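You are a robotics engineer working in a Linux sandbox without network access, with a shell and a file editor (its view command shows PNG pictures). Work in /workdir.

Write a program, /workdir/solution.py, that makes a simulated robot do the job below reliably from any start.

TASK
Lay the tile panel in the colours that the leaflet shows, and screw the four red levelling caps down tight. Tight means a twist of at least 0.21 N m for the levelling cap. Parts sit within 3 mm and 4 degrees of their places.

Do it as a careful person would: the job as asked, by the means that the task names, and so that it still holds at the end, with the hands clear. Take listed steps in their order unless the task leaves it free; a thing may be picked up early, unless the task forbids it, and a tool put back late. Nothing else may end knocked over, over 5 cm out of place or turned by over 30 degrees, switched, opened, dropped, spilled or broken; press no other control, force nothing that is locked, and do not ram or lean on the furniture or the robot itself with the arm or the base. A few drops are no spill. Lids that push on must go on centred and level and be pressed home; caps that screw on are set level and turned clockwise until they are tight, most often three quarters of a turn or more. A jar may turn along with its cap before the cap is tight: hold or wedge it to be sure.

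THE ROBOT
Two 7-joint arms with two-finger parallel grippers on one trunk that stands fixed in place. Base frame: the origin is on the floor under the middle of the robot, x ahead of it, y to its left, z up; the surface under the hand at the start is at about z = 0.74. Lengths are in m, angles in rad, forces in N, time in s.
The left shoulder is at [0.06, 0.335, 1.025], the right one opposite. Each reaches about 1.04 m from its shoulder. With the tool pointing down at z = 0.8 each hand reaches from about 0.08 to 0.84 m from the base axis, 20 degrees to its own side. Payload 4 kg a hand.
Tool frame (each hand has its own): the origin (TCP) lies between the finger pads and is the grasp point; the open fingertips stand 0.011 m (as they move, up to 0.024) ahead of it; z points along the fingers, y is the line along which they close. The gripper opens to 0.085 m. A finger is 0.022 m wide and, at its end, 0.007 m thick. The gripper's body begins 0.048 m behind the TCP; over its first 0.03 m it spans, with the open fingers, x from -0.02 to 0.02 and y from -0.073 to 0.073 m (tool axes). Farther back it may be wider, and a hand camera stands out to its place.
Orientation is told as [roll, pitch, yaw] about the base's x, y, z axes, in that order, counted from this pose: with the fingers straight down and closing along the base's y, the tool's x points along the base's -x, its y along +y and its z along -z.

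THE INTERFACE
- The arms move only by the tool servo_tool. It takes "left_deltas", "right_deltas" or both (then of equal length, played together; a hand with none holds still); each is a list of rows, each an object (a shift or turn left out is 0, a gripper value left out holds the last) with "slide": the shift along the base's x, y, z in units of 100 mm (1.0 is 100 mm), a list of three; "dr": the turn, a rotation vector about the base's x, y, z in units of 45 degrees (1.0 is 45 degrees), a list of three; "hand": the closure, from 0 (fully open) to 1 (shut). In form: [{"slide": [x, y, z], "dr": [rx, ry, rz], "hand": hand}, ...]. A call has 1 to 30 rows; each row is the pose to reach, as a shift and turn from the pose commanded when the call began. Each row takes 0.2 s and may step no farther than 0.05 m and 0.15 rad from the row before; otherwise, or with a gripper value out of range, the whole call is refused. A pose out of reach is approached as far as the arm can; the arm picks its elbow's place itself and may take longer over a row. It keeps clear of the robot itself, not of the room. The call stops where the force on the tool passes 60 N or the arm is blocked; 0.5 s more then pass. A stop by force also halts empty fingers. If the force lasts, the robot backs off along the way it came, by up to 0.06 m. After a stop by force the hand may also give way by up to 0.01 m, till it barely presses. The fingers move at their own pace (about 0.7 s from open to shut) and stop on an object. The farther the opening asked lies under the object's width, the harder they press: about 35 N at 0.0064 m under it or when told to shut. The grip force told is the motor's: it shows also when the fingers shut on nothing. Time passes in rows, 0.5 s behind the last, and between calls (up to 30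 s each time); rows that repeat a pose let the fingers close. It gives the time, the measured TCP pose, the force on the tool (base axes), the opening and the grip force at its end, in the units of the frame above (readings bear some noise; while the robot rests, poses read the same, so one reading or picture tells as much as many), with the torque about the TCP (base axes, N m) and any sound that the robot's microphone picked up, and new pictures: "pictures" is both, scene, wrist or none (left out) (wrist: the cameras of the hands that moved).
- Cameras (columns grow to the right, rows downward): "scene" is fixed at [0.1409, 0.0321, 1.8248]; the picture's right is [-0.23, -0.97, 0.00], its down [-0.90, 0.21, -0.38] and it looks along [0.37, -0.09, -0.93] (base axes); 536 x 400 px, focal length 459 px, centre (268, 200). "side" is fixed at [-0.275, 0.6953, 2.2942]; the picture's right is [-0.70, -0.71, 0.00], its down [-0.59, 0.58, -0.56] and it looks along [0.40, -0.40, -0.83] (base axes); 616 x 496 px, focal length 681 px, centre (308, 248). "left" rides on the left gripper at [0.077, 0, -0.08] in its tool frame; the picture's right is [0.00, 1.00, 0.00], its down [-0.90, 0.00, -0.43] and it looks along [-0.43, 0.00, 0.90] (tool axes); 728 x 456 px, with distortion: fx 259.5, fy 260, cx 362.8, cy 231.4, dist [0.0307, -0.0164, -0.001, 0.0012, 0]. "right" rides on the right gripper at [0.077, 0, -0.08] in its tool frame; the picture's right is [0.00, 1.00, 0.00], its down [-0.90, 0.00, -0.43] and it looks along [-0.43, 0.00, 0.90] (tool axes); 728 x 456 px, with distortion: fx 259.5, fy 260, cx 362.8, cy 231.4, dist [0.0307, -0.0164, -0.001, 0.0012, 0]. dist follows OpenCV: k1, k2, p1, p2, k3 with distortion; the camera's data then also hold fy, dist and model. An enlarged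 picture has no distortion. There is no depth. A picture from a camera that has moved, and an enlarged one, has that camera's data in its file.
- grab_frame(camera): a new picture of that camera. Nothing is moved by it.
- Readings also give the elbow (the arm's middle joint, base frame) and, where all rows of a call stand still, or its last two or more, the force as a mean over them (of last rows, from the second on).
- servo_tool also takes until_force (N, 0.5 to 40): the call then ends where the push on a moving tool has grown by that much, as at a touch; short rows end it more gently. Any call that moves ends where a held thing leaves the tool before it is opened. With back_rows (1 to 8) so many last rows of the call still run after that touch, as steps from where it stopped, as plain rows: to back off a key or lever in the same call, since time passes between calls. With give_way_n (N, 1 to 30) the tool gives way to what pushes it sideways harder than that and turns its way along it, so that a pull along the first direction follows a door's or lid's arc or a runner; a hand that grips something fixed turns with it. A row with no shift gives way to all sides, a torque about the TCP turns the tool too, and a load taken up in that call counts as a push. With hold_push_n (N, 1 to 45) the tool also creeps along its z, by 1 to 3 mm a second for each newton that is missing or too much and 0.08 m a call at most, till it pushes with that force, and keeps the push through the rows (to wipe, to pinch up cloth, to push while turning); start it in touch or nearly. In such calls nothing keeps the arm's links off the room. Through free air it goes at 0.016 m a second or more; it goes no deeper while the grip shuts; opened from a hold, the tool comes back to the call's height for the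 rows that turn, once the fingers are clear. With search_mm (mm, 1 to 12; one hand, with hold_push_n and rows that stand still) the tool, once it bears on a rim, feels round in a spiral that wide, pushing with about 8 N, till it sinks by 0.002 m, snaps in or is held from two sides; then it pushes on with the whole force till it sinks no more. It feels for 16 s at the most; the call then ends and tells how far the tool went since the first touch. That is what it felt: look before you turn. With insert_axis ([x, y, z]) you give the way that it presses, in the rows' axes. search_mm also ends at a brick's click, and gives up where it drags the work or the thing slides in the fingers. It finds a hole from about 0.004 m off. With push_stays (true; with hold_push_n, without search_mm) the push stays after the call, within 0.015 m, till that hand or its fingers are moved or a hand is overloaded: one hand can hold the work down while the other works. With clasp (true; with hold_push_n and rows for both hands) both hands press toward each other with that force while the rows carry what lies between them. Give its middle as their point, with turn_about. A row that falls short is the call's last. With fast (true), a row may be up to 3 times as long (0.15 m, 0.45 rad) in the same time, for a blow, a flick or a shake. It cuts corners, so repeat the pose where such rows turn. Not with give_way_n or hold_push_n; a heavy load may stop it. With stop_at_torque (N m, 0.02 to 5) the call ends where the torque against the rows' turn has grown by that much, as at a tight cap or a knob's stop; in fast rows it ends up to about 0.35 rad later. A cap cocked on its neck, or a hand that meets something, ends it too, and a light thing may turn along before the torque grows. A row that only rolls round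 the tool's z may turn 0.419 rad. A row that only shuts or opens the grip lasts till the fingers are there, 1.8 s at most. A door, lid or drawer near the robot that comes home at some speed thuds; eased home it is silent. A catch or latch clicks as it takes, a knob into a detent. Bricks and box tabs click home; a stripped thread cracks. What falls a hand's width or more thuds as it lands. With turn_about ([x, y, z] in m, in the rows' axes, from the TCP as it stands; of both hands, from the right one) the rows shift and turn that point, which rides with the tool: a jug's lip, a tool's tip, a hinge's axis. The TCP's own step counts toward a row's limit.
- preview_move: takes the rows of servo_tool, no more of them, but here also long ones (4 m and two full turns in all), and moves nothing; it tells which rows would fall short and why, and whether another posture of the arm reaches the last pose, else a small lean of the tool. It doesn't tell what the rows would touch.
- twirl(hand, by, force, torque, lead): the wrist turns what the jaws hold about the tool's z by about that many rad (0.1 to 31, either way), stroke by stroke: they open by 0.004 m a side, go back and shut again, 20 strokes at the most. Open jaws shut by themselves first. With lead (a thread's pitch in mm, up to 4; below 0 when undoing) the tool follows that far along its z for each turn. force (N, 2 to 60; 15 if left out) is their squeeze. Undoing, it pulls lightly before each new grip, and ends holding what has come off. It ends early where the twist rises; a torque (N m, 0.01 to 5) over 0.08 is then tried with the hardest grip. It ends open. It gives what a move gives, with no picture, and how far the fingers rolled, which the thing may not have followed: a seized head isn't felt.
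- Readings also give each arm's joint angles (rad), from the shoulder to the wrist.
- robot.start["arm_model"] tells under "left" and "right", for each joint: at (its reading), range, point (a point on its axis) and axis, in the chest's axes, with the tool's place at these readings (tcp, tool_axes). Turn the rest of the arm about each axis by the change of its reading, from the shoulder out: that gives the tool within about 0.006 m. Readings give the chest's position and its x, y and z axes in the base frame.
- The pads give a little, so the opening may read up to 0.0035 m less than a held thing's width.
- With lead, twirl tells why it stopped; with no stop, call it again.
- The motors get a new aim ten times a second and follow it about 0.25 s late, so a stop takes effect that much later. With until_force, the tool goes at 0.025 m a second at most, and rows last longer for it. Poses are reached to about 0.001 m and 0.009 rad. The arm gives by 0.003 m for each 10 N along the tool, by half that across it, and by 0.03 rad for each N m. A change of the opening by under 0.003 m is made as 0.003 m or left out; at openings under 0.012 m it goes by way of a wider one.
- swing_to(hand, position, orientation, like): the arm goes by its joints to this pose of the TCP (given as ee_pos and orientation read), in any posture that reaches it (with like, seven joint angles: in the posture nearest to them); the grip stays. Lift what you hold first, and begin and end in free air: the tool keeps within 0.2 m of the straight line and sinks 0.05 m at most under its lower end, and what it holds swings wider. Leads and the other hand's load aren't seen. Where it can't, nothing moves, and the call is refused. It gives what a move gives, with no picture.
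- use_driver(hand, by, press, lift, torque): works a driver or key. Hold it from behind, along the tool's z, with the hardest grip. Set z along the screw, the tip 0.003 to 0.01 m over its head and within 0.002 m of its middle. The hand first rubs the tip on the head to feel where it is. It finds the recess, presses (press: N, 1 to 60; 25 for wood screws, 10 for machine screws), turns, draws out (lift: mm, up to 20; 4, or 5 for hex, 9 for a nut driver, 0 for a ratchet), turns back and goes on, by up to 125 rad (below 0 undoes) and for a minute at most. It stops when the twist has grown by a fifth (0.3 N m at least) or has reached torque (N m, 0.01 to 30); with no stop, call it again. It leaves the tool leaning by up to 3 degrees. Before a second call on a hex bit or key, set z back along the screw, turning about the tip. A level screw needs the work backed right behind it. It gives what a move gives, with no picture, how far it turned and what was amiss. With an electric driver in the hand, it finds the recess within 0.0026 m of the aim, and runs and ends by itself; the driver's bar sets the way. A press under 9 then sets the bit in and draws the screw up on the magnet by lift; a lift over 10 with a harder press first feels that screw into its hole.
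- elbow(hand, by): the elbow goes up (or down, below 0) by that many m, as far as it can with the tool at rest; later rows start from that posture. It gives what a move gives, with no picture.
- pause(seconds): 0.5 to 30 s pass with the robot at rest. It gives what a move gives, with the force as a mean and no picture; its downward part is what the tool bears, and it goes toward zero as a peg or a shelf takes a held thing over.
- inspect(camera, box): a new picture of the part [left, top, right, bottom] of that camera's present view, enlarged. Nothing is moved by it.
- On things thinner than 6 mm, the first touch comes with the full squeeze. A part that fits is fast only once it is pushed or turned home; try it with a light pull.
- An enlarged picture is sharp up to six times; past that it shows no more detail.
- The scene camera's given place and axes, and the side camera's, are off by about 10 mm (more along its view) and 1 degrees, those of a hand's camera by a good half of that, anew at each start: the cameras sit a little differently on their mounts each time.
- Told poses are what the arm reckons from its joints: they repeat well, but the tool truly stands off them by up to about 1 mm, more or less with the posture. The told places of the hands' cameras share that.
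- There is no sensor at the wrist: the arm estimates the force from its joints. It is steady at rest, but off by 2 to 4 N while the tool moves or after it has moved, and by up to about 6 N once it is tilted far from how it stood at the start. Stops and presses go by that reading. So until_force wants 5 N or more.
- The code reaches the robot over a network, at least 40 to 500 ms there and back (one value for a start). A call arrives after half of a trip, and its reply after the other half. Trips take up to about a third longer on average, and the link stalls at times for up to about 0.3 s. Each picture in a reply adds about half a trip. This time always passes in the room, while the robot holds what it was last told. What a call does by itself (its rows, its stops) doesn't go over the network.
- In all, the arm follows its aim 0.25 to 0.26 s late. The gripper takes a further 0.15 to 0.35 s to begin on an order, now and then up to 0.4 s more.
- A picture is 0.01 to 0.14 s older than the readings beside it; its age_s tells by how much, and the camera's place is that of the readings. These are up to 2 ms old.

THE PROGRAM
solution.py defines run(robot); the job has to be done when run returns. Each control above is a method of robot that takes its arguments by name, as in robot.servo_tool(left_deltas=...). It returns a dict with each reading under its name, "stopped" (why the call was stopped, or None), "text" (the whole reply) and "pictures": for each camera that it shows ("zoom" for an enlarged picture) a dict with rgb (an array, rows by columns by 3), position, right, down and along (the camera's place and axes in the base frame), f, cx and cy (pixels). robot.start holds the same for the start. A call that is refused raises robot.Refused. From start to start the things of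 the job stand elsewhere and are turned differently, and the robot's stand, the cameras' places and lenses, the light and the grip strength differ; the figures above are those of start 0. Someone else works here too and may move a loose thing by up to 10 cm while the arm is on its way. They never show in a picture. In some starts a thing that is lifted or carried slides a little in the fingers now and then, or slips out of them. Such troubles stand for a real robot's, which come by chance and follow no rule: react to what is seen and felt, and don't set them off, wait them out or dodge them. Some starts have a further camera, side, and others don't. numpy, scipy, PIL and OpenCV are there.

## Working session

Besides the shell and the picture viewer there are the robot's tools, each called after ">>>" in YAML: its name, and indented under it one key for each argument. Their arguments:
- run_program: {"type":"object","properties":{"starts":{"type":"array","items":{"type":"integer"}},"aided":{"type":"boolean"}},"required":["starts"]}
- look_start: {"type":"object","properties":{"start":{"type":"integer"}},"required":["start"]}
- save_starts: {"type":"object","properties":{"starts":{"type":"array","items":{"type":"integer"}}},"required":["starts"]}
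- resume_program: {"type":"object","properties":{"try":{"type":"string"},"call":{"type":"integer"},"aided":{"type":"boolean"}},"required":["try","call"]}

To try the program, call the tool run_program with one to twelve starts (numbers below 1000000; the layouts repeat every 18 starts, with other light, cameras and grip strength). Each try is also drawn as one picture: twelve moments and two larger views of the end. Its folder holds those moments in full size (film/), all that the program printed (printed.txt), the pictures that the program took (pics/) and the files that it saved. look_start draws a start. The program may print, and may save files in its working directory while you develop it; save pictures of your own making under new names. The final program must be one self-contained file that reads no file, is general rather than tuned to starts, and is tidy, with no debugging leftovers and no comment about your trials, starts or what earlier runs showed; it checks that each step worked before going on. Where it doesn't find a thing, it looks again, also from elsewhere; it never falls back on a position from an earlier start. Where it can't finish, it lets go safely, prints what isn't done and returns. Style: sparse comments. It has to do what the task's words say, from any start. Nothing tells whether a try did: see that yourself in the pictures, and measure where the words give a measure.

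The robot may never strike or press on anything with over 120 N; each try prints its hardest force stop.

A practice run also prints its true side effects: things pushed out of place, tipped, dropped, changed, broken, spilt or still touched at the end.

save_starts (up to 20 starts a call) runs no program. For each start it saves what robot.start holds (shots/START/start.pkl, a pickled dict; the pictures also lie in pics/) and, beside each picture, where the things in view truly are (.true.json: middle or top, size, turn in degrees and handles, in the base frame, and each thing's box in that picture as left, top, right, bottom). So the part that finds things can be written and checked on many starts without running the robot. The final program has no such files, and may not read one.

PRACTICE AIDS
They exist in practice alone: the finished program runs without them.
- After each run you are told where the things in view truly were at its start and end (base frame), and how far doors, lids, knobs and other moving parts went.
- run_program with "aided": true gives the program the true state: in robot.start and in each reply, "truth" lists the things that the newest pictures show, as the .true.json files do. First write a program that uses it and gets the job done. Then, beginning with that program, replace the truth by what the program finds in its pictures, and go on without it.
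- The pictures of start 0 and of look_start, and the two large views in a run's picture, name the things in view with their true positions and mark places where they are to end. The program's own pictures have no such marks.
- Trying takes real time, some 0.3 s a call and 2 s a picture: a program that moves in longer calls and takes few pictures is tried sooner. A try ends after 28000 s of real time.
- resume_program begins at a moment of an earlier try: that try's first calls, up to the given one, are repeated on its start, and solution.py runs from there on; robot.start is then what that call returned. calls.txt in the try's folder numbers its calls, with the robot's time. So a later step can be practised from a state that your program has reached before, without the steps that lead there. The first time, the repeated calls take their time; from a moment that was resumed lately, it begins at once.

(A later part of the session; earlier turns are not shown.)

```bash
cd /workdir && cat src/a_model.py src/b_vision.py
```

```text
"""Lay the tile panel that the leaflet shows and screw its four levelling caps down tight."""
import copy
import itertools
from collections import namedtuple

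import cv2
import numpy as np
from scipy.optimize import least_squares
from scipy.spatial.transform import Rotation

# Poses are 4 x 4 matrices. A part's origin is the middle of its top, x along its length.
# The board's origin is the middle of the plate's top, x along the batten, y away from it.
TABLE_Z = 0.74
SUPPLY_TOP = 0.009
PLATE_TOP = 0.021
PLATE_HALF = np.array([0.162, 0.108])
BATTEN_Y, BATTEN_WIDTH, BATTEN_TOP = -0.099, 0.018, 0.005
STUD_TOP, SPACER_TOP = 0.026, 0.006
TOPPLED, LYING = 0.75, 1.71
PITCH, LOBE, FREE_TURNS, TORQUE = 0.0015, np.pi / 3, 3.5, 0.3
STUDS = [(0.0, -0.0325), (-0.0725, 0.0175), (0.0725, 0.0175), (0.0, 0.0675)]
SIZES = {'long': (0.14, 0.045, 0.012), 'half': (0.0675, 0.045, 0.012),
         'border': (0.14, 0.02, 0.012), 'cap': (0.033, 0.033, 0.025),
         'board': (0.33, 0.216, PLATE_TOP), 'stud': (0.005, 0.005, STUD_TOP)}
SEATS = [('long', -0.0725, -0.0575), ('long', 0.0725, -0.0575),
         ('half', -0.10875, -0.0075), ('long', 0.0, -0.0075), ('half', 0.10875, -0.0075),
         ('long', -0.0725, 0.0425), ('long', 0.0725, 0.0425),
         ('border', -0.0725, 0.08), ('border', 0.0725, 0.08)]
SPACERS = [(s * x, y, False) for s in (-1, 1) for x in (0.04, 0.092, 0.128)
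           for y in (-0.0825, -0.0325, 0.0175, 0.0675, 0.0925)]
SPACERS += [(s * 0.145, y, True) for s in (-1, 1) for y in (-0.0575, -0.0075, 0.0425, 0.08)]
SPACERS += [(0.0, -0.0575, True), (0.0, 0.0425, True), (-0.0725, -0.0075, True), (0.0725, -0.0075, True)]
TILE_COLOURS = ('green', 'white', 'yellow', 'blue')

# The leaflet's inks as shares of the paper's red, green and blue.
INKS = {'green': (0.56, 0.6, 0.42), 'white': (0.83, 0.81, 0.75), 'yellow': (0.75, 0.58, 0.29), 'blue': (0.29, 0.35, 0.45)}

# Mixes of red, green and blue that are higher on a thing than on what lies around it.
KEYS = {'green': (-0.7, 1.5, -0.4), 'white': (0.0, 0.1, 0.7), 'yellow': (0.7, 0.5, -0.5),
        'blue': (-0.8, 0.0, 1.0), 'red': (0.7, -0.7, 0.0), 'hole': (-0.8, 0.0, 0.0),
        'spacer': (0.25, 0.3, 0.25), 'plate': (-1.2, 0.0, 1.0)}

# The hand's frame is at the tool point, z up the wrist, x away from the camera.
FULL_OPENING = 0.085
WRIST = 0.31
REACH = 0.728
HAND_OUTLINE = [(-0.1, -0.045, 0.06), (-0.1, 0.045, 0.06), (0, -0.07, 0.04), (0, 0.07, 0.04), (0.05, 0, 0.08)]
LEAFLET_LEAN = 0.36
SQUEEZE = 0.0075
HOVER = 0.038
MOST_LEAN = 0.96

# The stretch of table between the arms where parts are handed over.
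MAP_MIDDLE, MAP_HALF, MAP_STEP = (0.55, 0.0), (0.3, 0.35), 0.003

Solid = namedtuple('Solid', 'points key')


class Stuck(Exception):
    """The job cannot go on."""


class Dropped(Exception):
    """A part has left the fingers."""


def transform(rotation, position):
    pose = np.eye(4)
    pose[:3, :3], pose[:3, 3] = rotation, position
    return pose


def at(x=0.0, y=0.0, z=0.0, yaw=0.0):
    return transform(Rotation.from_euler('z', yaw).as_matrix(), (x, y, z))


def nudge(step):
    return transform(Rotation.from_rotvec(step[3:]).as_matrix(), step[:3])


def pitched(angle):
    return nudge([0, 0, 0, 0, angle, 0])


def pitch_of(pose):
    return np.arctan2(pose[0, 2], pose[2, 2])


def step_of(pose):
    return np.r_[pose[:3, 3], Rotation.from_matrix(pose[:3, :3]).as_rotvec()]


def apply(pose, points):
    return np.asarray(points) @ pose[:3, :3].T + pose[:3, 3]


def wrap(angle, period=2 * np.pi):
    return (angle + period / 2) % period - period / 2


def yaw_of(pose):
    return np.arctan2(pose[1, 0] - pose[0, 1], pose[0, 0] + pose[1, 1])


def tilt_of(pose):
    return np.arccos(np.clip(pose[2, 2], -1, 1))


def heading_of(pose):
    """The direction in which a pose leans."""
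    return np.arctan2(pose[1, 2], pose[0, 2])


def levelled(pose):
    return at(*pose[:3, 3], yaw_of(pose))


def apart(a, b):
    return np.linalg.norm(a[:2, 3] - b[:2, 3])


def box(xs, ys, zs):
    return np.array(list(itertools.product(xs, ys, zs)))


def bevelled(xs, ys, depth, bevel):
    inward = np.array([bevel, -bevel])
    return np.vstack([box(xs, ys, (-depth, -bevel)), box(xs + inward, ys + inward, (0,))])


def drum(radius, heights, sides=24):
    turn = np.arange(sides) * 2 * np.pi / sides
    return np.array([(radius * np.cos(a), radius * np.sin(a), z) for a in turn for z in heights])


def moved(solids, pose):
    return [Solid(apply(pose, s.points), s.key) for s in solids]


class Part:
    def __init__(self, colour, shape, pose, share=0.0):
        self.colour, self.shape, self.pose, self.share = colour, shape, pose, share
        self.size = np.array(SIZES[shape])
        self.girth = 0.0245 if shape == 'cap' else self.size[1]

    def __str__(self):
        return 'levelling cap' if self.shape == 'cap' else f'{self.colour} {self.shape} tile'

    def like(self, other):
        return (self.colour, self.shape) == (other.colour, other.shape)

    def placed(self, pose, share=0.0):
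        return Part(self.colour, self.shape, pose, share)

    def within(self, frame):
        return self.placed(frame @ self.pose, self.share)

    def top(self):
        """Points spread over the part's top."""
        return apply(self.pose, box(np.linspace(-0.35, 0.35, 5), (-0.25, 0.25), (0,)) * self.size)

    def overlaps(self, other):
        return max((self.clearance(other.top()) <= 0).mean(), (other.clearance(self.top()) <= 0).mean()) > 0.4

    def cover(self):
        """A solid that hides the part and its rim."""
        xs, ys = np.outer(self.size[:2] / 2 + 0.002, (-1, 1))
        return Solid(apply(self.pose, box(xs, ys, (-self.size[2], 0.001))), None)

    def solids(self):
        if self.shape == 'cap':
            flange = np.vstack([drum(0.0165, (-0.025, -0.023)), drum(0.0115, (-0.017,))])
            hole = [Solid(drum(0.0022, (0,), 8), 'hole')] if tilt_of(self.pose) < TOPPLED else []
            return [Solid(flange, 'red'), Solid(drum(0.0121, (-0.017, 0)), 'red')] + hole
        return [Solid(bevelled(*np.outer(self.size[:2] / 2 - (0.0005, 0.0002), (-1, 1)), 0.001, 0.0006), self.colour)]

    def flanks(self):
        """A tile with its glazed sides, which merge with the top where the light falls on them."""
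        return [Solid(bevelled(*np.outer(self.size[:2] / 2, (-1, 1)), 0.006, 0.0012), self.colour)]

    def clearance(self, points):
        """How far the points lie from the part's footprint."""
        local = apply(np.linalg.inv(levelled(self.pose)), points)[..., :2]
        if self.shape == 'cap':
            return np.linalg.norm(local, axis=-1) - self.size[0] / 2
        return np.linalg.norm(np.maximum(abs(local) - self.size[:2] / 2, 0), axis=-1)


def board_solids(laid):
    """The board and the parts on it. A solid without a key only hides what is behind it."""
    x, y = np.outer(PLATE_HALF, (-1, 1))
    solids = [Solid(bevelled(x, (BATTEN_Y, y[1] + 0.0007), 0.009, 0.0012), 'plate'),
              Solid(box(1.02 * x, (y[0], y[0] + BATTEN_WIDTH), (-0.009, BATTEN_TOP)), None)]
    for u, v, across in SPACERS:
        ends = (-0.006, 0.006) if across else (-0.007, 0.007)
        ridge = np.vstack([box(ends, (-0.002, 0.002), (0, 0.003)), box(ends, (-0.0003, 0.0003), (SPACER_TOP,))])
        bare = all(part.clearance([u, v, 0]) > 0.004 for part in laid)
        solids.append(Solid(apply(at(u, v, 0, across * np.pi / 2), ridge), 'spacer' if bare else None))
    for part in laid:
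        if part.shape != 'cap':
            solids += moved(part.solids(), part.pose)
    solids += [Solid(drum(0.0025, (0, STUD_TOP), 6) + (u, v, 0), None) for u, v in STUDS]
    solids += [Solid(apply(part.pose, drum(0.018, (-0.025, 0.002), 12)), None) for part in laid if part.shape == 'cap']
    return solids


def fingertip(width):
    """How far the fingertips stand ahead of the tool point at this opening."""
    return np.interp(width, (0, 0.02, 0.03, 0.045, 0.065, 0.085), (0.0237, 0.024, 0.0235, 0.0218, 0.0177, 0.011))


def gripper_solids(width):
    tip = -fingertip(width)
    shapes = [box((-0.017, 0.02), (-0.05, 0.05), (0.047, 0.07))]
    for side in (-1, 1):
        shapes.append(box((-0.012, 0.012), side * (width / 2 + np.array([-0.001, 0.009])), (tip - 0.001, tip + 0.04)))
        shapes.append(np.vstack([box((-0.015, 0.015), side * (width / 2 + np.array([0.004, 0.018])), (tip + 0.032,)),
                                 box((-0.016, 0.02), side * (width / 4 + np.array([0.005, 0.048])), (0.038, 0.06))]))
    return [Solid(points, None) for points in shapes]


def ramp(value, width):
    return np.clip(value / width + 0.5, 0, 1)


def colour_maps(rgb):
    """How much each pixel of a white-balanced picture looks like each material, 0 to 1."""
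    log = np.log(rgb + 2)
    warm, cool = log[..., 0] - log[..., 1], log[..., 2] - log[..., 1]
    bright = rgb.mean(-1)
    lit = ramp(bright - 35, 20)
    wood = ramp(warm - 0.05, 0.04) * ramp(0.33 - warm, 0.1) * ramp(-0.04 - cool, 0.04) * ramp(cool + 0.33, 0.08) * lit
    level = np.median(bright[wood > 0.5]) if (wood > 0.5).sum() > 100 else 110
    grey = ramp(cool - warm + 0.11, 0.06) * ramp(0.2 + warm - cool, 0.1) * ramp(cool + 0.09, 0.05)
    pale = ramp(bright - min(1.35 * level, 190), 20)
    ochre = ramp(warm - 0.55 * cool - 0.165, 0.04)
    return {'green': ramp(0.02 - warm, 0.05) * ramp(-0.08 - cool, 0.05) * (1 - ochre) * lit,
            'yellow': ramp(-0.31 - cool, 0.08) * ochre * ramp(0.36 - warm, 0.1) * ramp(bright - level, 20),
            'blue': ramp(cool - warm - 0.22, 0.14) * lit,
            'red': ramp(warm - 0.42, 0.2) * ramp(cool + 0.45, 0.1) * ramp(rgb[..., 0] - 50, 30),
            'white': grey * pale, 'plate': grey * (1 - pale) * lit, 'wood': wood}


class View:
    """A hand camera's picture, undistorted and white-balanced, with the hand's pose at that moment."""

    def __init__(self, picture, arm):
        self.arm, self.hand = arm, arm.measured()
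        self.hiding = moved(gripper_solids(arm.width()), self.hand)
        if arm.mount is None:
            told = transform(np.array([picture[k] for k in ('right', 'down', 'along')]).T, picture['position'])
            arm.mount = np.linalg.inv(self.hand) @ told
        self.focal = np.array([picture['f'], picture.get('fy', picture['f'])])
        self.centre = np.array([picture['cx'], picture['cy']])
        self.raw = picture['rgb'].astype(np.float32)
        self.shape = self.raw.shape[:2]
        if picture.get('dist') is not None:
            lens = np.array([[self.focal[0], 0, self.centre[0]], [0, self.focal[1], self.centre[1]], [0, 0, 1]])
            maps = cv2.initUndistortRectifyMap(lens, np.array(picture['dist']), None, lens, self.shape[::-1], cv2.CV_32FC1)
            self.raw = cv2.remap(self.raw, *maps, cv2.INTER_CUBIC, borderMode=cv2.BORDER_REPLICATE).clip(0, 255)

    @property
    def rgb(self):
        return self.raw / self.arm.cast

    @property
    def camera(self):
        return self.hand @ self.arm.mount

    def behind(self, parts):
        """The same picture without what these parts cover."""
        view = copy.copy(self)
        view.hiding = self.hiding + [part.cover() for part in parts]
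        return view

    def pixels(self, points):
        return points[..., :2] / np.maximum(points[..., 2:], 1e-3) * self.focal + self.centre

    def contour(self, points):
        """The corners of a convex solid's silhouette, in order. All points are in the camera's frame."""
        near = 0.015
        front, back = points[points[:, 2] > near], points[points[:, 2] <= near]
        if len(front) < 2:
            return front[:0]
        cuts = [a + (b - a) * (a[2] - near) / (a[2] - b[2]) for a in front for b in back]
        points = np.vstack([front] + cuts)
        return points[cv2.convexHull(self.pixels(points).astype(np.float32), returnPoints=False).ravel()]

    def paint(self, solids):
        """A map of which solid shows at each pixel, later ones on top, and each solid's contour."""
        labels = np.full(self.shape, -1, np.int32)
        solids = moved(solids + self.hiding, np.linalg.inv(self.camera))
        contours = [self.contour(s.points) for s in solids]
        for index, contour in enumerate(contours):
            if len(contour) > 2:
                cv2.fillConvexPoly(labels, np.round(self.pixels(contour) * 4).astype(np.int32), index, shift=2)
        return labels, contours

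    def share(self, mask, points):
        """The share of the points that fall on a mask of the picture."""
        where = self.pixels(apply(np.linalg.inv(self.camera), points)).astype(np.float32)
        return cv2.remap(mask.astype(np.uint8), where[None], None, cv2.INTER_NEAREST).mean()

    def washes_out(self, part):
        return self.share(self.raw[..., 1] > 248, part.top()) > 0.3

    def takes_in(self, part):
        """Whether all of a part at this pose would be in sight, and near enough to be made out."""
        ends = apply(part.pose, box((-1, 1), (0,), (0,)) * (part.size[0] / 2 + 0.008))
        sights = self.camera[:3, 3] - ends
        return self.share(self.paint([])[0] < 0, ends) == 1 and np.all(np.linalg.norm(sights, axis=1) < 1.75 * sights[:, 2])

    def overhead(self, frame, half, step):
        """The picture laid onto the frame's xy plane (columns along x), and a map of what was in sight."""
        xs, ys = (np.arange(-round(h / step), round(h / step) + 1) * step for h in half)
        grid = np.stack(np.broadcast_arrays(xs, ys[:, None], 0.0), -1)
        points = apply(np.linalg.inv(self.camera) @ frame, grid)
        where = self.pixels(points).astype(np.float32)
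        free = (self.paint([])[0] < 0).astype(np.uint8)
        seen = (cv2.remap(free, where, None, cv2.INTER_NEAREST) > 0) & (points[..., 2] > 0.02)
        camera = apply(np.linalg.inv(frame), self.camera[:3, 3])
        seen &= np.linalg.norm(grid - camera, axis=-1) < 2.1 * abs(camera[2])
        rgb = cv2.GaussianBlur(np.minimum(self.rgb, 255 / self.arm.cast.max()), (0, 0), 0.6)
        return cv2.remap(rgb, where, None, cv2.INTER_LINEAR) * seen[..., None], seen

    def edges(self, solids, pose, spread):
        """Match the solids' silhouettes with edges in the picture.

        Returns points on the solids, the planes through the camera in which their edges were seen,
        weights, and how many points should have been in sight.
        """
        labels, contours = self.paint(moved(solids, pose))
        rows = []
        for index, (solid, contour) in enumerate(zip(solids, contours)):
            if solid.key is None or len(contour) < 3:
                continue
            for a, b in zip(contour, np.roll(contour, -1, 0)):
                run = np.diff(self.pixels(np.array([a, b])), axis=0)[0]
                if np.hypot(*run) > 2:
                    count = int(np.clip(np.linalg.norm(b - a) / 0.003, 1, 80))
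                    rows += [(*(a + (b - a) * (k + 0.5) / count), *run / np.hypot(*run), index, count) for k in range(count)]
        rows = np.array(rows).reshape(-1, 7)
        where = self.pixels(rows[:, :3])
        inside = np.all((where > 8) & (where < np.array(self.shape[::-1]) - 9), axis=1)
        rows, where = rows[inside], where[inside]
        outward, owner = rows[:, [4, 3]] * (1, -1), rows[:, 5].astype(int)
        keys = np.array([s.key or '' for s in solids] + [''] * (len(contours) - len(solids) + 1))
        clear = np.ones(len(rows), bool)
        for offset in (-1.5, 2, 4):
            other = labels[tuple(np.round(where + offset * outward).astype(int).T[::-1])]
            clear &= (other <= owner) & ((offset < 0) | (keys[other] != 'red') | (keys[owner] != 'red'))
        rows, where, outward, owner = rows[clear], where[clear], outward[clear], owner[clear]
        if not len(rows):
            return np.zeros((0, 3)), np.zeros((0, 3)), np.zeros(0), 0

        window = np.maximum(spread * self.focal[0] / rows[:, 2], 0.8)
        offsets = np.arange(-2 * int(2.5 * window.max() + 4), 2 * int(2.5 * window.max() + 4) + 1) / 2
        line = where[:, None] + outward[:, None] * offsets[:, None]
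        rgb = self.rgb
        profile = sum(cv2.remap(rgb, (line + k * rows[:, None, 3:5]).astype(np.float32), None, cv2.INTER_LINEAR,
                                borderMode=cv2.BORDER_REPLICATE) for k in (-0.8, 0, 0.8)) / 3
        signal = np.einsum('ijk,ik->ij', profile, np.array([KEYS[k] for k in keys[owner]]))
        fall = -2 * np.gradient(cv2.GaussianBlur(signal, (9, 1), 1.3), axis=1)
        peaks = (fall > np.roll(fall, 1, 1)) & (fall >= np.roll(fall, -1, 1))
        best = np.argmax((fall * peaks * np.exp(-0.5 * (offsets / window[:, None]) ** 2))[:, 1:-1], axis=1) + 1
        before, peak, after = (fall[np.arange(len(best)), best + k] for k in (-1, 0, 1))
        shift = offsets[best] + 0.25 * (before - after) / np.minimum(before - 2 * peak + after, -1e-6)
        found = (peak > 3) & (abs(shift) < 2.5 * window)

        rays = np.c_[(where + outward * shift[:, None] - self.centre) / self.focal, np.ones(len(rows))]
        planes = np.cross(rays, np.c_[rows[:, 3:5], np.zeros(len(rows))])
        planes /= np.linalg.norm(planes, axis=1)[:, None]
        weights = np.minimum(peak / 10, 1) / np.sqrt(rows[:, 6]) * np.minimum(0.15 / rows[:, 2], 1) ** 2
        points = apply(np.linalg.inv(pose) @ self.camera, rows[:, :3])
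        return points[found], planes[found], weights[found], len(rows)

    def fit(self, solids, guess, slack, spread):
        """Refine a pose, given its slack (x, y, z, roll, pitch, yaw). Returns it with the share of edges that agree."""
        step, stiffness = np.zeros(6), np.diag((0.0005 / np.array(slack)) ** 2)
        into_camera = np.linalg.inv(self.camera) @ guess
        for spread in np.geomspace(spread, 0.0005, 5):
            points, planes, weights, expected = self.edges(solids, guess @ nudge(step), spread)
            if len(points) < 8:
                return guess, 0.0
            for _ in range(4):
                pose = into_camera @ nudge(step)
                miss = np.sum(apply(pose, points) * planes, axis=1)
                normals = planes @ pose[:3, :3]
                slope = np.c_[normals, np.cross(points, normals)]
                weighted = slope.T * weights / (1 + (miss / spread) ** 2)
                change = np.linalg.solve(weighted @ slope + stiffness, -weighted @ miss - stiffness @ step)
                step = step_of(nudge(step) @ nudge(change))
        placed = apply(into_camera @ nudge(step), points)
        miss = np.sum(placed * planes, axis=1) / np.maximum(0.0008, 1.1 * placed[:, 2] / self.focal[0])
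        return guess @ nudge(step), np.exp(-miss ** 2).sum() / expected


def best_match(picture, pattern, yaws):
    """Where and at which yaw a pattern correlates best: score, offset from the middle in pixels, yaw."""
    size = int(np.hypot(*pattern.shape[:2])) | 1
    middle = (np.array(pattern.shape[1::-1]) - 1) / 2
    best = (-np.inf, None, None)
    for yaw in yaws:
        turn = cv2.getRotationMatrix2D(tuple(middle), -np.degrees(yaw), 1)
        turn[:, 2] += size // 2 - middle
        scores = cv2.matchTemplate(picture, cv2.warpAffine(pattern, turn, (size, size)), cv2.TM_CCORR)
        _, score, _, corner = cv2.minMaxLoc(scores)
        if score > best[0]:
            best = (score, corner - (np.array(scores.shape[::-1]) - 1) / 2, yaw)
    return best


def board_pattern(laid, step):
    """The board from above in three layers: plate, spacers, laid tiles."""
    half = PLATE_HALF + 0.015
    xs, ys = (np.arange(-round(h / step), round(h / step) + 1) * step for h in half)
    grid = np.stack(np.broadcast_arrays(xs, ys[:, None], 0.0), -1)
    plate = (abs(xs) < PLATE_HALF[0]) & ((ys > BATTEN_Y + BATTEN_WIDTH / 2) & (ys < PLATE_HALF[1]))[:, None]
    tiles = sum((part.clearance(grid) <= 0 for part in laid), np.zeros(plate.shape)) > 0
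    spacers = np.zeros(plate.shape)
    for u, v, across in SPACERS:
        reach = (0.0025, 0.006) if across else (0.007, 0.0025)
        spacers += np.exp(-((grid[..., 0] - u) / reach[0]) ** 2 - ((grid[..., 1] - v) / reach[1]) ** 2)
    layers = [np.where(plate & ~tiles, 1.0, -1.0), 40 * spacers * ~tiles, 2.0 * tiles]
    return (np.dstack(layers) / plate.size).astype(np.float32)


def find_board(view, around, radius, laid):
    """The board's rough pose within the radius around a pose at the plate's height."""
    pose = at(*around[:3, 3])
    for step, reach, yaws in ((0.003, radius, np.arange(0, 360, 3)), (0.0012, 0.01, np.arange(-3, 3.1, 0.5))):
        half = np.linalg.norm(PLATE_HALF + 0.02) + reach
        rgb, seen = view.overhead(pose @ at(z=0.003), (half, half), step)
        maps = colour_maps(rgb)
        grey = rgb.min(-1)
        ground = cv2.morphologyEx(grey, cv2.MORPH_OPEN, np.ones((int(0.012 / step) | 1,) * 2, np.uint8))
        specks = np.clip((grey - ground) / (ground + 20) * 2, 0, 1) * (ground > 25)
        tiles = np.clip(sum(maps[colour] for colour in TILE_COLOURS), 0, 1)
        layers = np.dstack([2 * maps['plate'] - 1, specks, 2 * tiles - 1]) * seen[..., None]
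        _, offset, yaw = best_match(layers.astype(np.float32), board_pattern(laid, step), np.radians(yaws))
        pose = pose @ at(*offset * step, 0, yaw)
    return pose


def calibrate(views, poses):
    """The camera's true place on the hand and the board's pose, from several views of the board."""
    solids = board_solids([])
    matches = [view.edges(solids, pose, 0.0005) for view, pose in zip(views, poses)]
    start = levelled(poses[0])

    def unpack(x):
        return views[0].arm.mount @ nudge(x[:6]), start @ at(*x[6:])

    def misses(x):
        mount, board = unpack(x)
        found = [np.sum(apply(np.linalg.inv(view.hand @ mount) @ board, points) * planes, axis=1) * np.sqrt(weights)
                 for view, (points, planes, weights, _) in zip(views, matches)]
        return np.concatenate(found)

    return unpack(least_squares(misses, np.zeros(10), loss='soft_l1', f_scale=0.0002, x_scale=0.01).x)
```

```bash
cd /workdir && sed -n 278,350p src/f_job.py; cat src/c_find.py src/e_arm.py
```

```text
        return [pose for _, pose in sorted(spots, key=lambda spot: spot[0])]

    # Handling

    def fetch(self, goal):
        """Get a part for this place into a hand. Returns that arm."""
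        surveys = iter((0.0, 0.05, -0.05))
        for _ in range(12):
            plan = self.plan(goal, self.loose, self.arms)
            if plan is None:
                shift = next(surveys, None)
                if shift is None:
                    break
                self.survey(shift)
                continue
            arm, part, hand, _ = plan
            self.use(arm)
            self.note(arm.look(at(*part.pose[:2, 3], self.table + 0.1 + 0.02 * self.on_board(part), yaw_of(hand)), FULL_OPENING))
            near = [other for other in self.loose if apart(other.pose, part.pose) < 0.02 and other.like(goal) and other is not part]
            if near:
                plan = self.plan(goal, near, [arm])
                if plan and self.pick(*plan):
                    return arm
            else:
                self.loose = [other for other in self.loose if other is not part]
                self.note(arm.look(at(*self.reachable(arm, part.pose[:2, 3], 0.64), self.table + 0.22, yaw_of(hand))))
        raise Stuck(f'no {goal} could be picked up')

    def pick(self, arm, part, hand, opening):
        """Take the part, reaching a little deeper after each miss. If a finger is in the way, make room."""
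        depth = 0.0015 * min(self.misses, 3)
        hand = arm.eased(raised(hand, -depth))
        above = hand @ at(z=depth + (0.026 if part.shape == 'cap' else 0.016))
        arm.move(transform(above[:3, :3], (*above[:2, 3], max(arm.aim[2, 3], above[2, 3]))), opening)
        arm.move(above)
        blocked = arm.lower(hand, 0.003 + depth) > 0.003 + depth
        if not blocked:
            arm.grip(part.girth - SQUEEZE)
            if abs(arm.width() - part.girth) < 0.004:
                seen = np.linalg.inv(arm.measured()) @ raised(part.pose, -depth)
                arm.held = part.placed(at(seen[0, 3], 0, seen[2, 3]) @ pitched(pitch_of(seen)))
                self.loose.remove(part)
                self.misses = 0
                arm.lift(self.carry_height(arm))
                arm.held = fit_held(arm.look(), arm.held)
                return True
            self.misses += 1
            arm.grip(max(opening, arm.width() + 0.004))
        self.failed.append(hand)
        arm.lift(self.carry_height(arm))
        if blocked or self.misses > 2:
            self.drag(arm, part, hand)
        return False

    def drag(self, arm, part, hand):
        """Draw a part a little way aside by pressing on its top."""
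        others = [thing for thing in self.fixtures() + self.loose if thing is not part]
        across = at(yaw=wrap(yaw_of(hand), np.pi))[:3, 1] * (-1) ** len(self.failed)
        shifts = [at(*way * 0.018) for way in (across, -across, np.cross(across, (0, 0, 1)), np.cross(across, (0, 0, -1)))]
        shift = max(shifts, key=lambda each: min(finger_room(each @ hand, part.girth + 0.014, others), 0.002))
        press = at(*apply(part.pose, (0, 0, -part.size[2] / 2)) + (0, 0, fingertip(0)), yaw_of(hand))
        arm.move(raised(press, 0.06), 0)
        arm.move(raised(press, part.size[2] / 2 + 0.012))
        arm.lower(arm.eased(press), part.size[2])
        arm.follow(steps(arm.aim, arm.eased(shift @ raised(arm.aim, -0.002)), 0.003), until_force=25)
        arm.lift(self.carry_height(arm))
        part.pose = shift @ part.pose

    def release(self, arm, gap):
        girth, arm.held = arm.held.girth, None
        arm.grip(girth + 2 * gap)
        arm.lift(self.carry_height(arm))



def likeliest(fits):
    return max(fits, key=lambda fit: fit.share)


def along_sight(view, pose, z):
    """The pose slid along the camera's line of sight to the given height."""
    camera = view.camera[:3, 3]
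    return transform(pose[:3, :3], camera + (pose[:3, 3] - camera) * (z - camera[2]) / (pose[2, 3] - camera[2]))


def refined(view, part, solids, slack, spreads, penalty=0.0):
    pose = part.pose
    for spread in spreads:
        pose, share = view.fit(solids, pose, slack, spread)
    return part.placed(pose, share - penalty)


def fit_tile(view, tile, levels):
    """Fit a tile near its rough pose: flat on one of the levels, unless the picture shows one edge propped up."""
    models = (tile.solids(), tile.flanks())
    starts = [tile.placed(along_sight(view, tile.pose, level + tile.size[2])) for level in levels]
    flat = likeliest(refined(view, start, solids, (0.01, 0.01, 1e-4, 5e-4, 5e-4, 0.1), [0.004]) for start in starts for solids in models)
    if flat.share > 0.85:
        return flat
    free = likeliest(refined(view, flat, solids, (0.01, 0.01, 0.005, 0.2, 0.2, 0.1), [0.004, 0.0015]) for solids in models)
    free.share -= 0.12 if abs(free.pose[2, :2]) @ tile.size[:2] > 0.004 else 0.3
    return likeliest([flat, free])


def fit_cap(view, cap, levels):
    """Fit a cap near its rough pose: upright on one of the levels, else leaning or on its side."""
    up = at(z=cap.size[2] / 2)

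    def fitted(middle, slack, spreads, penalty=0.0):
        start = cap.placed(middle @ up)
        return refined(view, start, start.solids(), slack, spreads, penalty)

    middles = [along_sight(view, cap.pose @ np.linalg.inv(up), level + up[2, 3]) for level in levels]
    best = likeliest(fitted(middle, (0.01, 0.01, 1e-4, 5e-4, 5e-4, 1e-4), [0.004]) for middle in middles)
    if best.share > 0.72:
        return best
    middle = best.pose @ np.linalg.inv(up)
    starts = [middle] + [middle @ at(yaw=k * np.pi / 3) @ pitched(0.5) for k in range(6)]
    starts += [middles[0] @ at(yaw=k * np.pi / 4) @ pitched(LYING) for k in range(8)]
    best = likeliest([best] + [fitted(start, (0.01, 0.01, 0.005, 0.2, 0.2, 1e-4), [0.004, 0.0015], 0.12) for start in starts])
    if tilt_of(best.pose) > TOPPLED:
        middle = at(*apply(best.pose, -up[:3, 3]), heading_of(best.pose)) @ pitched(LYING)
        slack = (2e-4, 0.01, 0.01, 0.2, 0.01, 1e-4)
        best = likeliest([best] + [fitted(along_sight(view, middle, level + 0.014), slack, [0.003]) for level in levels])
        best.pose = at(*best.pose[:3, 3], heading_of(best.pose)) @ pitched(tilt_of(best.pose))
    return best


def fit_part(view, part, levels):
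    return (fit_cap if part.shape == 'cap' else fit_tile)(view, part, levels)


def fit_held(view, part):
    """Fit a part between the fingers, in the hand's frame. It may have slid along the pads or swung about them."""
    solids = part.solids() if part.shape == 'cap' else part.flanks() + part.solids()
    start = part.within(view.hand)
    fits = [refined(view, start.placed(start.pose @ at(x)), solids, (0.01, 0.001, 1e-4, 1e-4, 5e-4, 0.002), [0.0015])
            for x in (0, -0.003, 0.003, -0.006, 0.006)]
    if likeliest(fits).share < 0.75:
        fits += [refined(view, start.placed(start.pose @ nudge([x, 0, z, 0, pitch, 0])), solids,
                         (0.01, 0.0005, 0.003, 1e-4, 0.1, 0.002), [0.004, 0.0015], 0.25)
                 for x, z, pitch in itertools.product((0, -0.012, 0.012), (0, -0.004), (0, -0.15, 0.15))]
    return likeliest(fits).within(np.linalg.inv(view.hand))


def match_part(part, layer, step):
    """A part's rough pose in an overhead colour layer that is centred on part.pose, or None."""
    half = part.size[:2] / 2
    xs, ys = (np.arange(-round(h / step), round(h / step) + 1) * step for h in half + 0.008)
    if part.shape == 'cap':
        bump = np.exp(-(xs ** 2 + ys[:, None] ** 2) / 0.013 ** 2)
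        score, offset, _ = best_match(layer, (bump / bump.sum()).astype(np.float32), [0])
        return part.placed(part.pose @ at(*offset * step, half[0] * 0.7)) if score > 0.3 else None
    outside = np.maximum(abs(xs) - half[0], abs(ys[:, None]) - half[1])
    inner, ring = outside < 0, outside > 0.001
    pattern = (inner / inner.sum() - ring / ring.sum()).astype(np.float32)
    score, offset, yaw = best_match(layer, pattern, np.radians(np.arange(0, 180, 3)))
    return part.placed(part.pose @ at(*offset * step, 0, yaw)) if score > 1.1 else None


def find_parts(view, levels, laid):
    """The tiles and caps that lie about in a picture on one of the levels, apart from those that are laid."""
    height = view.camera[2, 3] - levels[0]
    step, half = height / 220, min(0.45, 1.6 * height)
    frame = at(*view.camera[:2, 3], np.mean(levels) + 0.014, yaw_of(view.hand))
    rgb, in_sight = view.overhead(frame, (half, half), step)
    maps, margin, parts = colour_maps(rgb), int(0.1 / step), []
    for colour in TILE_COLOURS + ('red',):
        known = [part for part in laid if part.colour == colour]
        seen = view.behind(known).overhead(frame, (half, half), step)[1] if known else in_sight
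        mask = ((maps[colour] > 0.5) & seen).astype(np.uint8)
        mask = cv2.morphologyEx(mask, cv2.MORPH_OPEN, np.ones((int(0.009 / step) | 1,) * 2))
        count, labels, stats, _ = cv2.connectedComponentsWithStats(mask)
        for index in range(1, count):
            left, top, wide, high, area = stats[index]
            if not 0.0005 < area * step ** 2 < 0.025:
                continue
            own = cv2.dilate((labels == index).astype(np.uint8), np.ones((5, 5))) > 0
            layer = np.pad((2 * maps[colour] * own - 1) * seen, margin).astype(np.float32)
            layer = layer[top:top + high + 2 * margin, left:left + wide + 2 * margin]
            middle = frame @ at(*(np.array([left + (wide - 1) / 2, top + (high - 1) / 2]) - (len(seen) - 1) / 2) * step)
            xs, ys = ((np.arange(n) - (n - 1) / 2) * step for n in layer.shape[::-1])
            grid = apply(middle, np.stack(np.broadcast_arrays(xs, ys[:, None], 0.0), -1))
            for shape in {'red': ['cap'], 'blue': ['border'], 'yellow': ['long']}.get(colour, ['long', 'half']):
                while (layer > 0).sum() * step ** 2 > 0.55 * SIZES[shape][0] * SIZES[shape][1]:
                    part = match_part(Part(colour, shape, middle), layer, step)
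                    if part is None:
                        break
                    layer[part.clearance(grid) < 0.008] = -1
                    if view.takes_in(part):
                        parts.append(fit_part(view, part, levels))
    return [part for part in parts if part.share > 0.5]


def raised(pose, by):
    return at(z=by) @ pose


def lean_of(pose):
    return Rotation.from_matrix((pose @ at(yaw=-yaw_of(pose)))[:3, :3]).as_rotvec()


def leaning(pose, lean):
    return transform(Rotation.from_rotvec(lean).as_matrix() @ pose[:3, :3], pose[:3, 3])


def steps(start, end, stride=0.04, turn=None):
    """Poses from start to end that are no more than one row apart."""
    turn = wrap(yaw_of(end) - yaw_of(start)) if turn is None else turn
    shift, lean = (end - start)[:3, 3], lean_of(end) - lean_of(start)
    count = int(max(np.linalg.norm(shift) / stride, np.hypot(turn, np.linalg.norm(lean)) / 0.135)) + 1
    return [leaning(at(*start[:3, 3] + shift * k, yaw_of(start) + turn * k), lean_of(start) + lean * k)
            for k in np.arange(1, count + 1) / count]


class Arm:
    def __init__(self, robot, name):
        self.robot, self.name, self.side = robot, name, 1 if name == 'left' else -1
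        self.reading = robot.start
        self.shoulder = robot.start['chest position'] + np.dot((0.06, 0.335 * self.side, 0), robot.start['chest axes'])
        self.aim, self.held, self.leaflet = self.measured(), None, None
        self.mount, self.cast = None, np.float32((1.04, 1, 0.93))

    def call(self, tool, **arguments):
        self.reading = getattr(self.robot, tool)(**arguments)
        return self.reading['stopped']

    def measured(self):
        rotation = Rotation.from_euler('xyz', self.reading[f'{self.name}_orientation'])
        return transform(rotation.as_matrix(), self.reading[f'{self.name}_ee_pos'])

    def width(self):
        return self.reading[f'{self.name}_gripper_width']

    def roll(self):
        return self.reading[f'{self.name}_joint angles'][6]

    def bearing(self, pose):
        return np.arctan2(*(pose[:3, 3] - self.shoulder)[1::-1])

    def roll_at(self, pose):
        """About where the last joint will stand at a pose."""
        turn = yaw_of(pose) - yaw_of(self.aim) - self.bearing(pose) + self.bearing(self.aim)
        return wrap(self.roll() - self.side * turn)

    def rolled(self, position, roll):
        """The upright pose at which the last joint will stand at about this angle."""
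        return at(*position, self.side * (self.roll_at(at(*position)) - roll))

    def stretch(self, pose):
        return np.linalg.norm(apply(pose, (0, 0, WRIST)) - self.shoulder)

    def room(self, pose):
        """How far the hand stays from the leaflet."""
        if self.leaflet is None:
            return 1.0
        points = apply(pose, HAND_OUTLINE)
        points[:, 0] -= LEAFLET_LEAN * (points[:, 2] - TABLE_Z)
        return min(-cv2.pointPolygonTest(self.leaflet, tuple(point[:2]), True) for point in points)

    def eased(self, pose):
        """The pose, leant toward the shoulder as far as it takes to reach it."""
        bearing = self.bearing(pose)
        return leaning(pose, max(self.stretch(pose) - REACH, 0) / WRIST * np.array([np.sin(bearing), -np.cos(bearing), 0]))

    def follow(self, path, opening=None, **options):
        """Run through the poses. Returns why the hand stopped short, or None."""
        for first in range(0, len(path), 30):
            rows = [{'slide': ((pose - self.aim)[:3, 3] * 10).tolist(),
                     'dr': (Rotation.from_matrix(pose[:3, :3] @ self.aim[:3, :3].T).as_rotvec() * 4 / np.pi).tolist()}
                    for pose in path[first:first + 30]]
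            if opening is not None:
                rows[0]['hand'] = float(np.clip(1 - opening / FULL_OPENING, 0, 1))
            stopped = self.call('servo_tool', **{f'{self.name}_deltas': rows}, **options)
            stopped = stopped or next((key for key in self.reading if 'out of reach' in key), None)
            self.aim = self.measured() if stopped else path[first + len(rows) - 1]
            if self.held and (self.width() < self.held.girth - 0.005 or 'left the' in (stopped or '')):
                raise Dropped(self)
            if stopped:
                return stopped
        return None

    def move(self, goal, opening=None):
        """Go through free air, round the leaflet and within the last joint's range."""
        turn = self.bearing(goal) - self.bearing(self.aim) - self.side * (self.roll_at(goal) - self.roll())
        way = steps(self.aim, goal, turn=turn)
        margin = min(0.025, self.room(self.aim), self.room(goal))
        path = [self.aim]
        for pose in way:
            for _ in range(20):
                if self.room(pose) < margin - 0.001:
                    pose = at(x=-0.008) @ pose
            path += steps(path[-1], self.eased(pose), 0.048)
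        stopped = self.follow(path[1:] + path[-1:], opening)
        off = step_of(np.linalg.inv(self.aim) @ self.measured())
        self.aim = self.aim @ nudge(off if np.linalg.norm(off[:3]) > 0.0025 else 0.25 * off)
        return stopped

    def look(self, goal=None, opening=None):
        if goal is not None:
            self.move(goal, opening)
        return View(self.robot.grab_frame(camera=self.name)['pictures'][self.name], self)

    def grip(self, opening):
        self.follow([self.aim], opening)

    def lift(self, z):
        if z > self.aim[2, 3]:
            self.move(raised(self.aim, z - self.aim[2, 3]))

    def lower(self, goal, early):
        """Go down gently till the hand touches. A stop more than `early` above the goal is tried again."""
        for _ in range(3):
            start = self.aim
            if not self.follow(steps(start, goal, 0.0016), until_force=6):
                break
            self.aim = min(steps(start, goal, 0.0002), key=lambda pose: abs(pose[2, 3] - self.aim[2, 3]))
            if self.aim[2, 3] - goal[2, 3] < early or start[2, 3] - self.aim[2, 3] < 0.002:
                break
        return self.measured()[2, 3] - goal[2, 3]

    def spin(self, axis, angle, pitch, **options):
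        """Turn about the upright through a point, rising by the pitch with each turn to the left."""
        centred = np.linalg.norm(self.aim[:2, 3] - axis[:2]) < 1e-4 and tilt_of(self.aim) < 1e-3
        turns = np.linspace(0, angle, int(abs(angle) / (0.4 if centred else 0.14)) + 2)[1:]
        return self.follow([at(*axis[:2], pitch * turn / (2 * np.pi), turn) @ at(*-axis[:2]) @ self.aim for turn in turns], **options)

    def park(self):
        spot = (0.38, 0.5 * self.side, 1.0)
        if np.linalg.norm(self.aim[:3, 3] - spot) > 0.01:
            self.move(self.rolled(spot, np.clip(self.roll(), -2, 2)))
```

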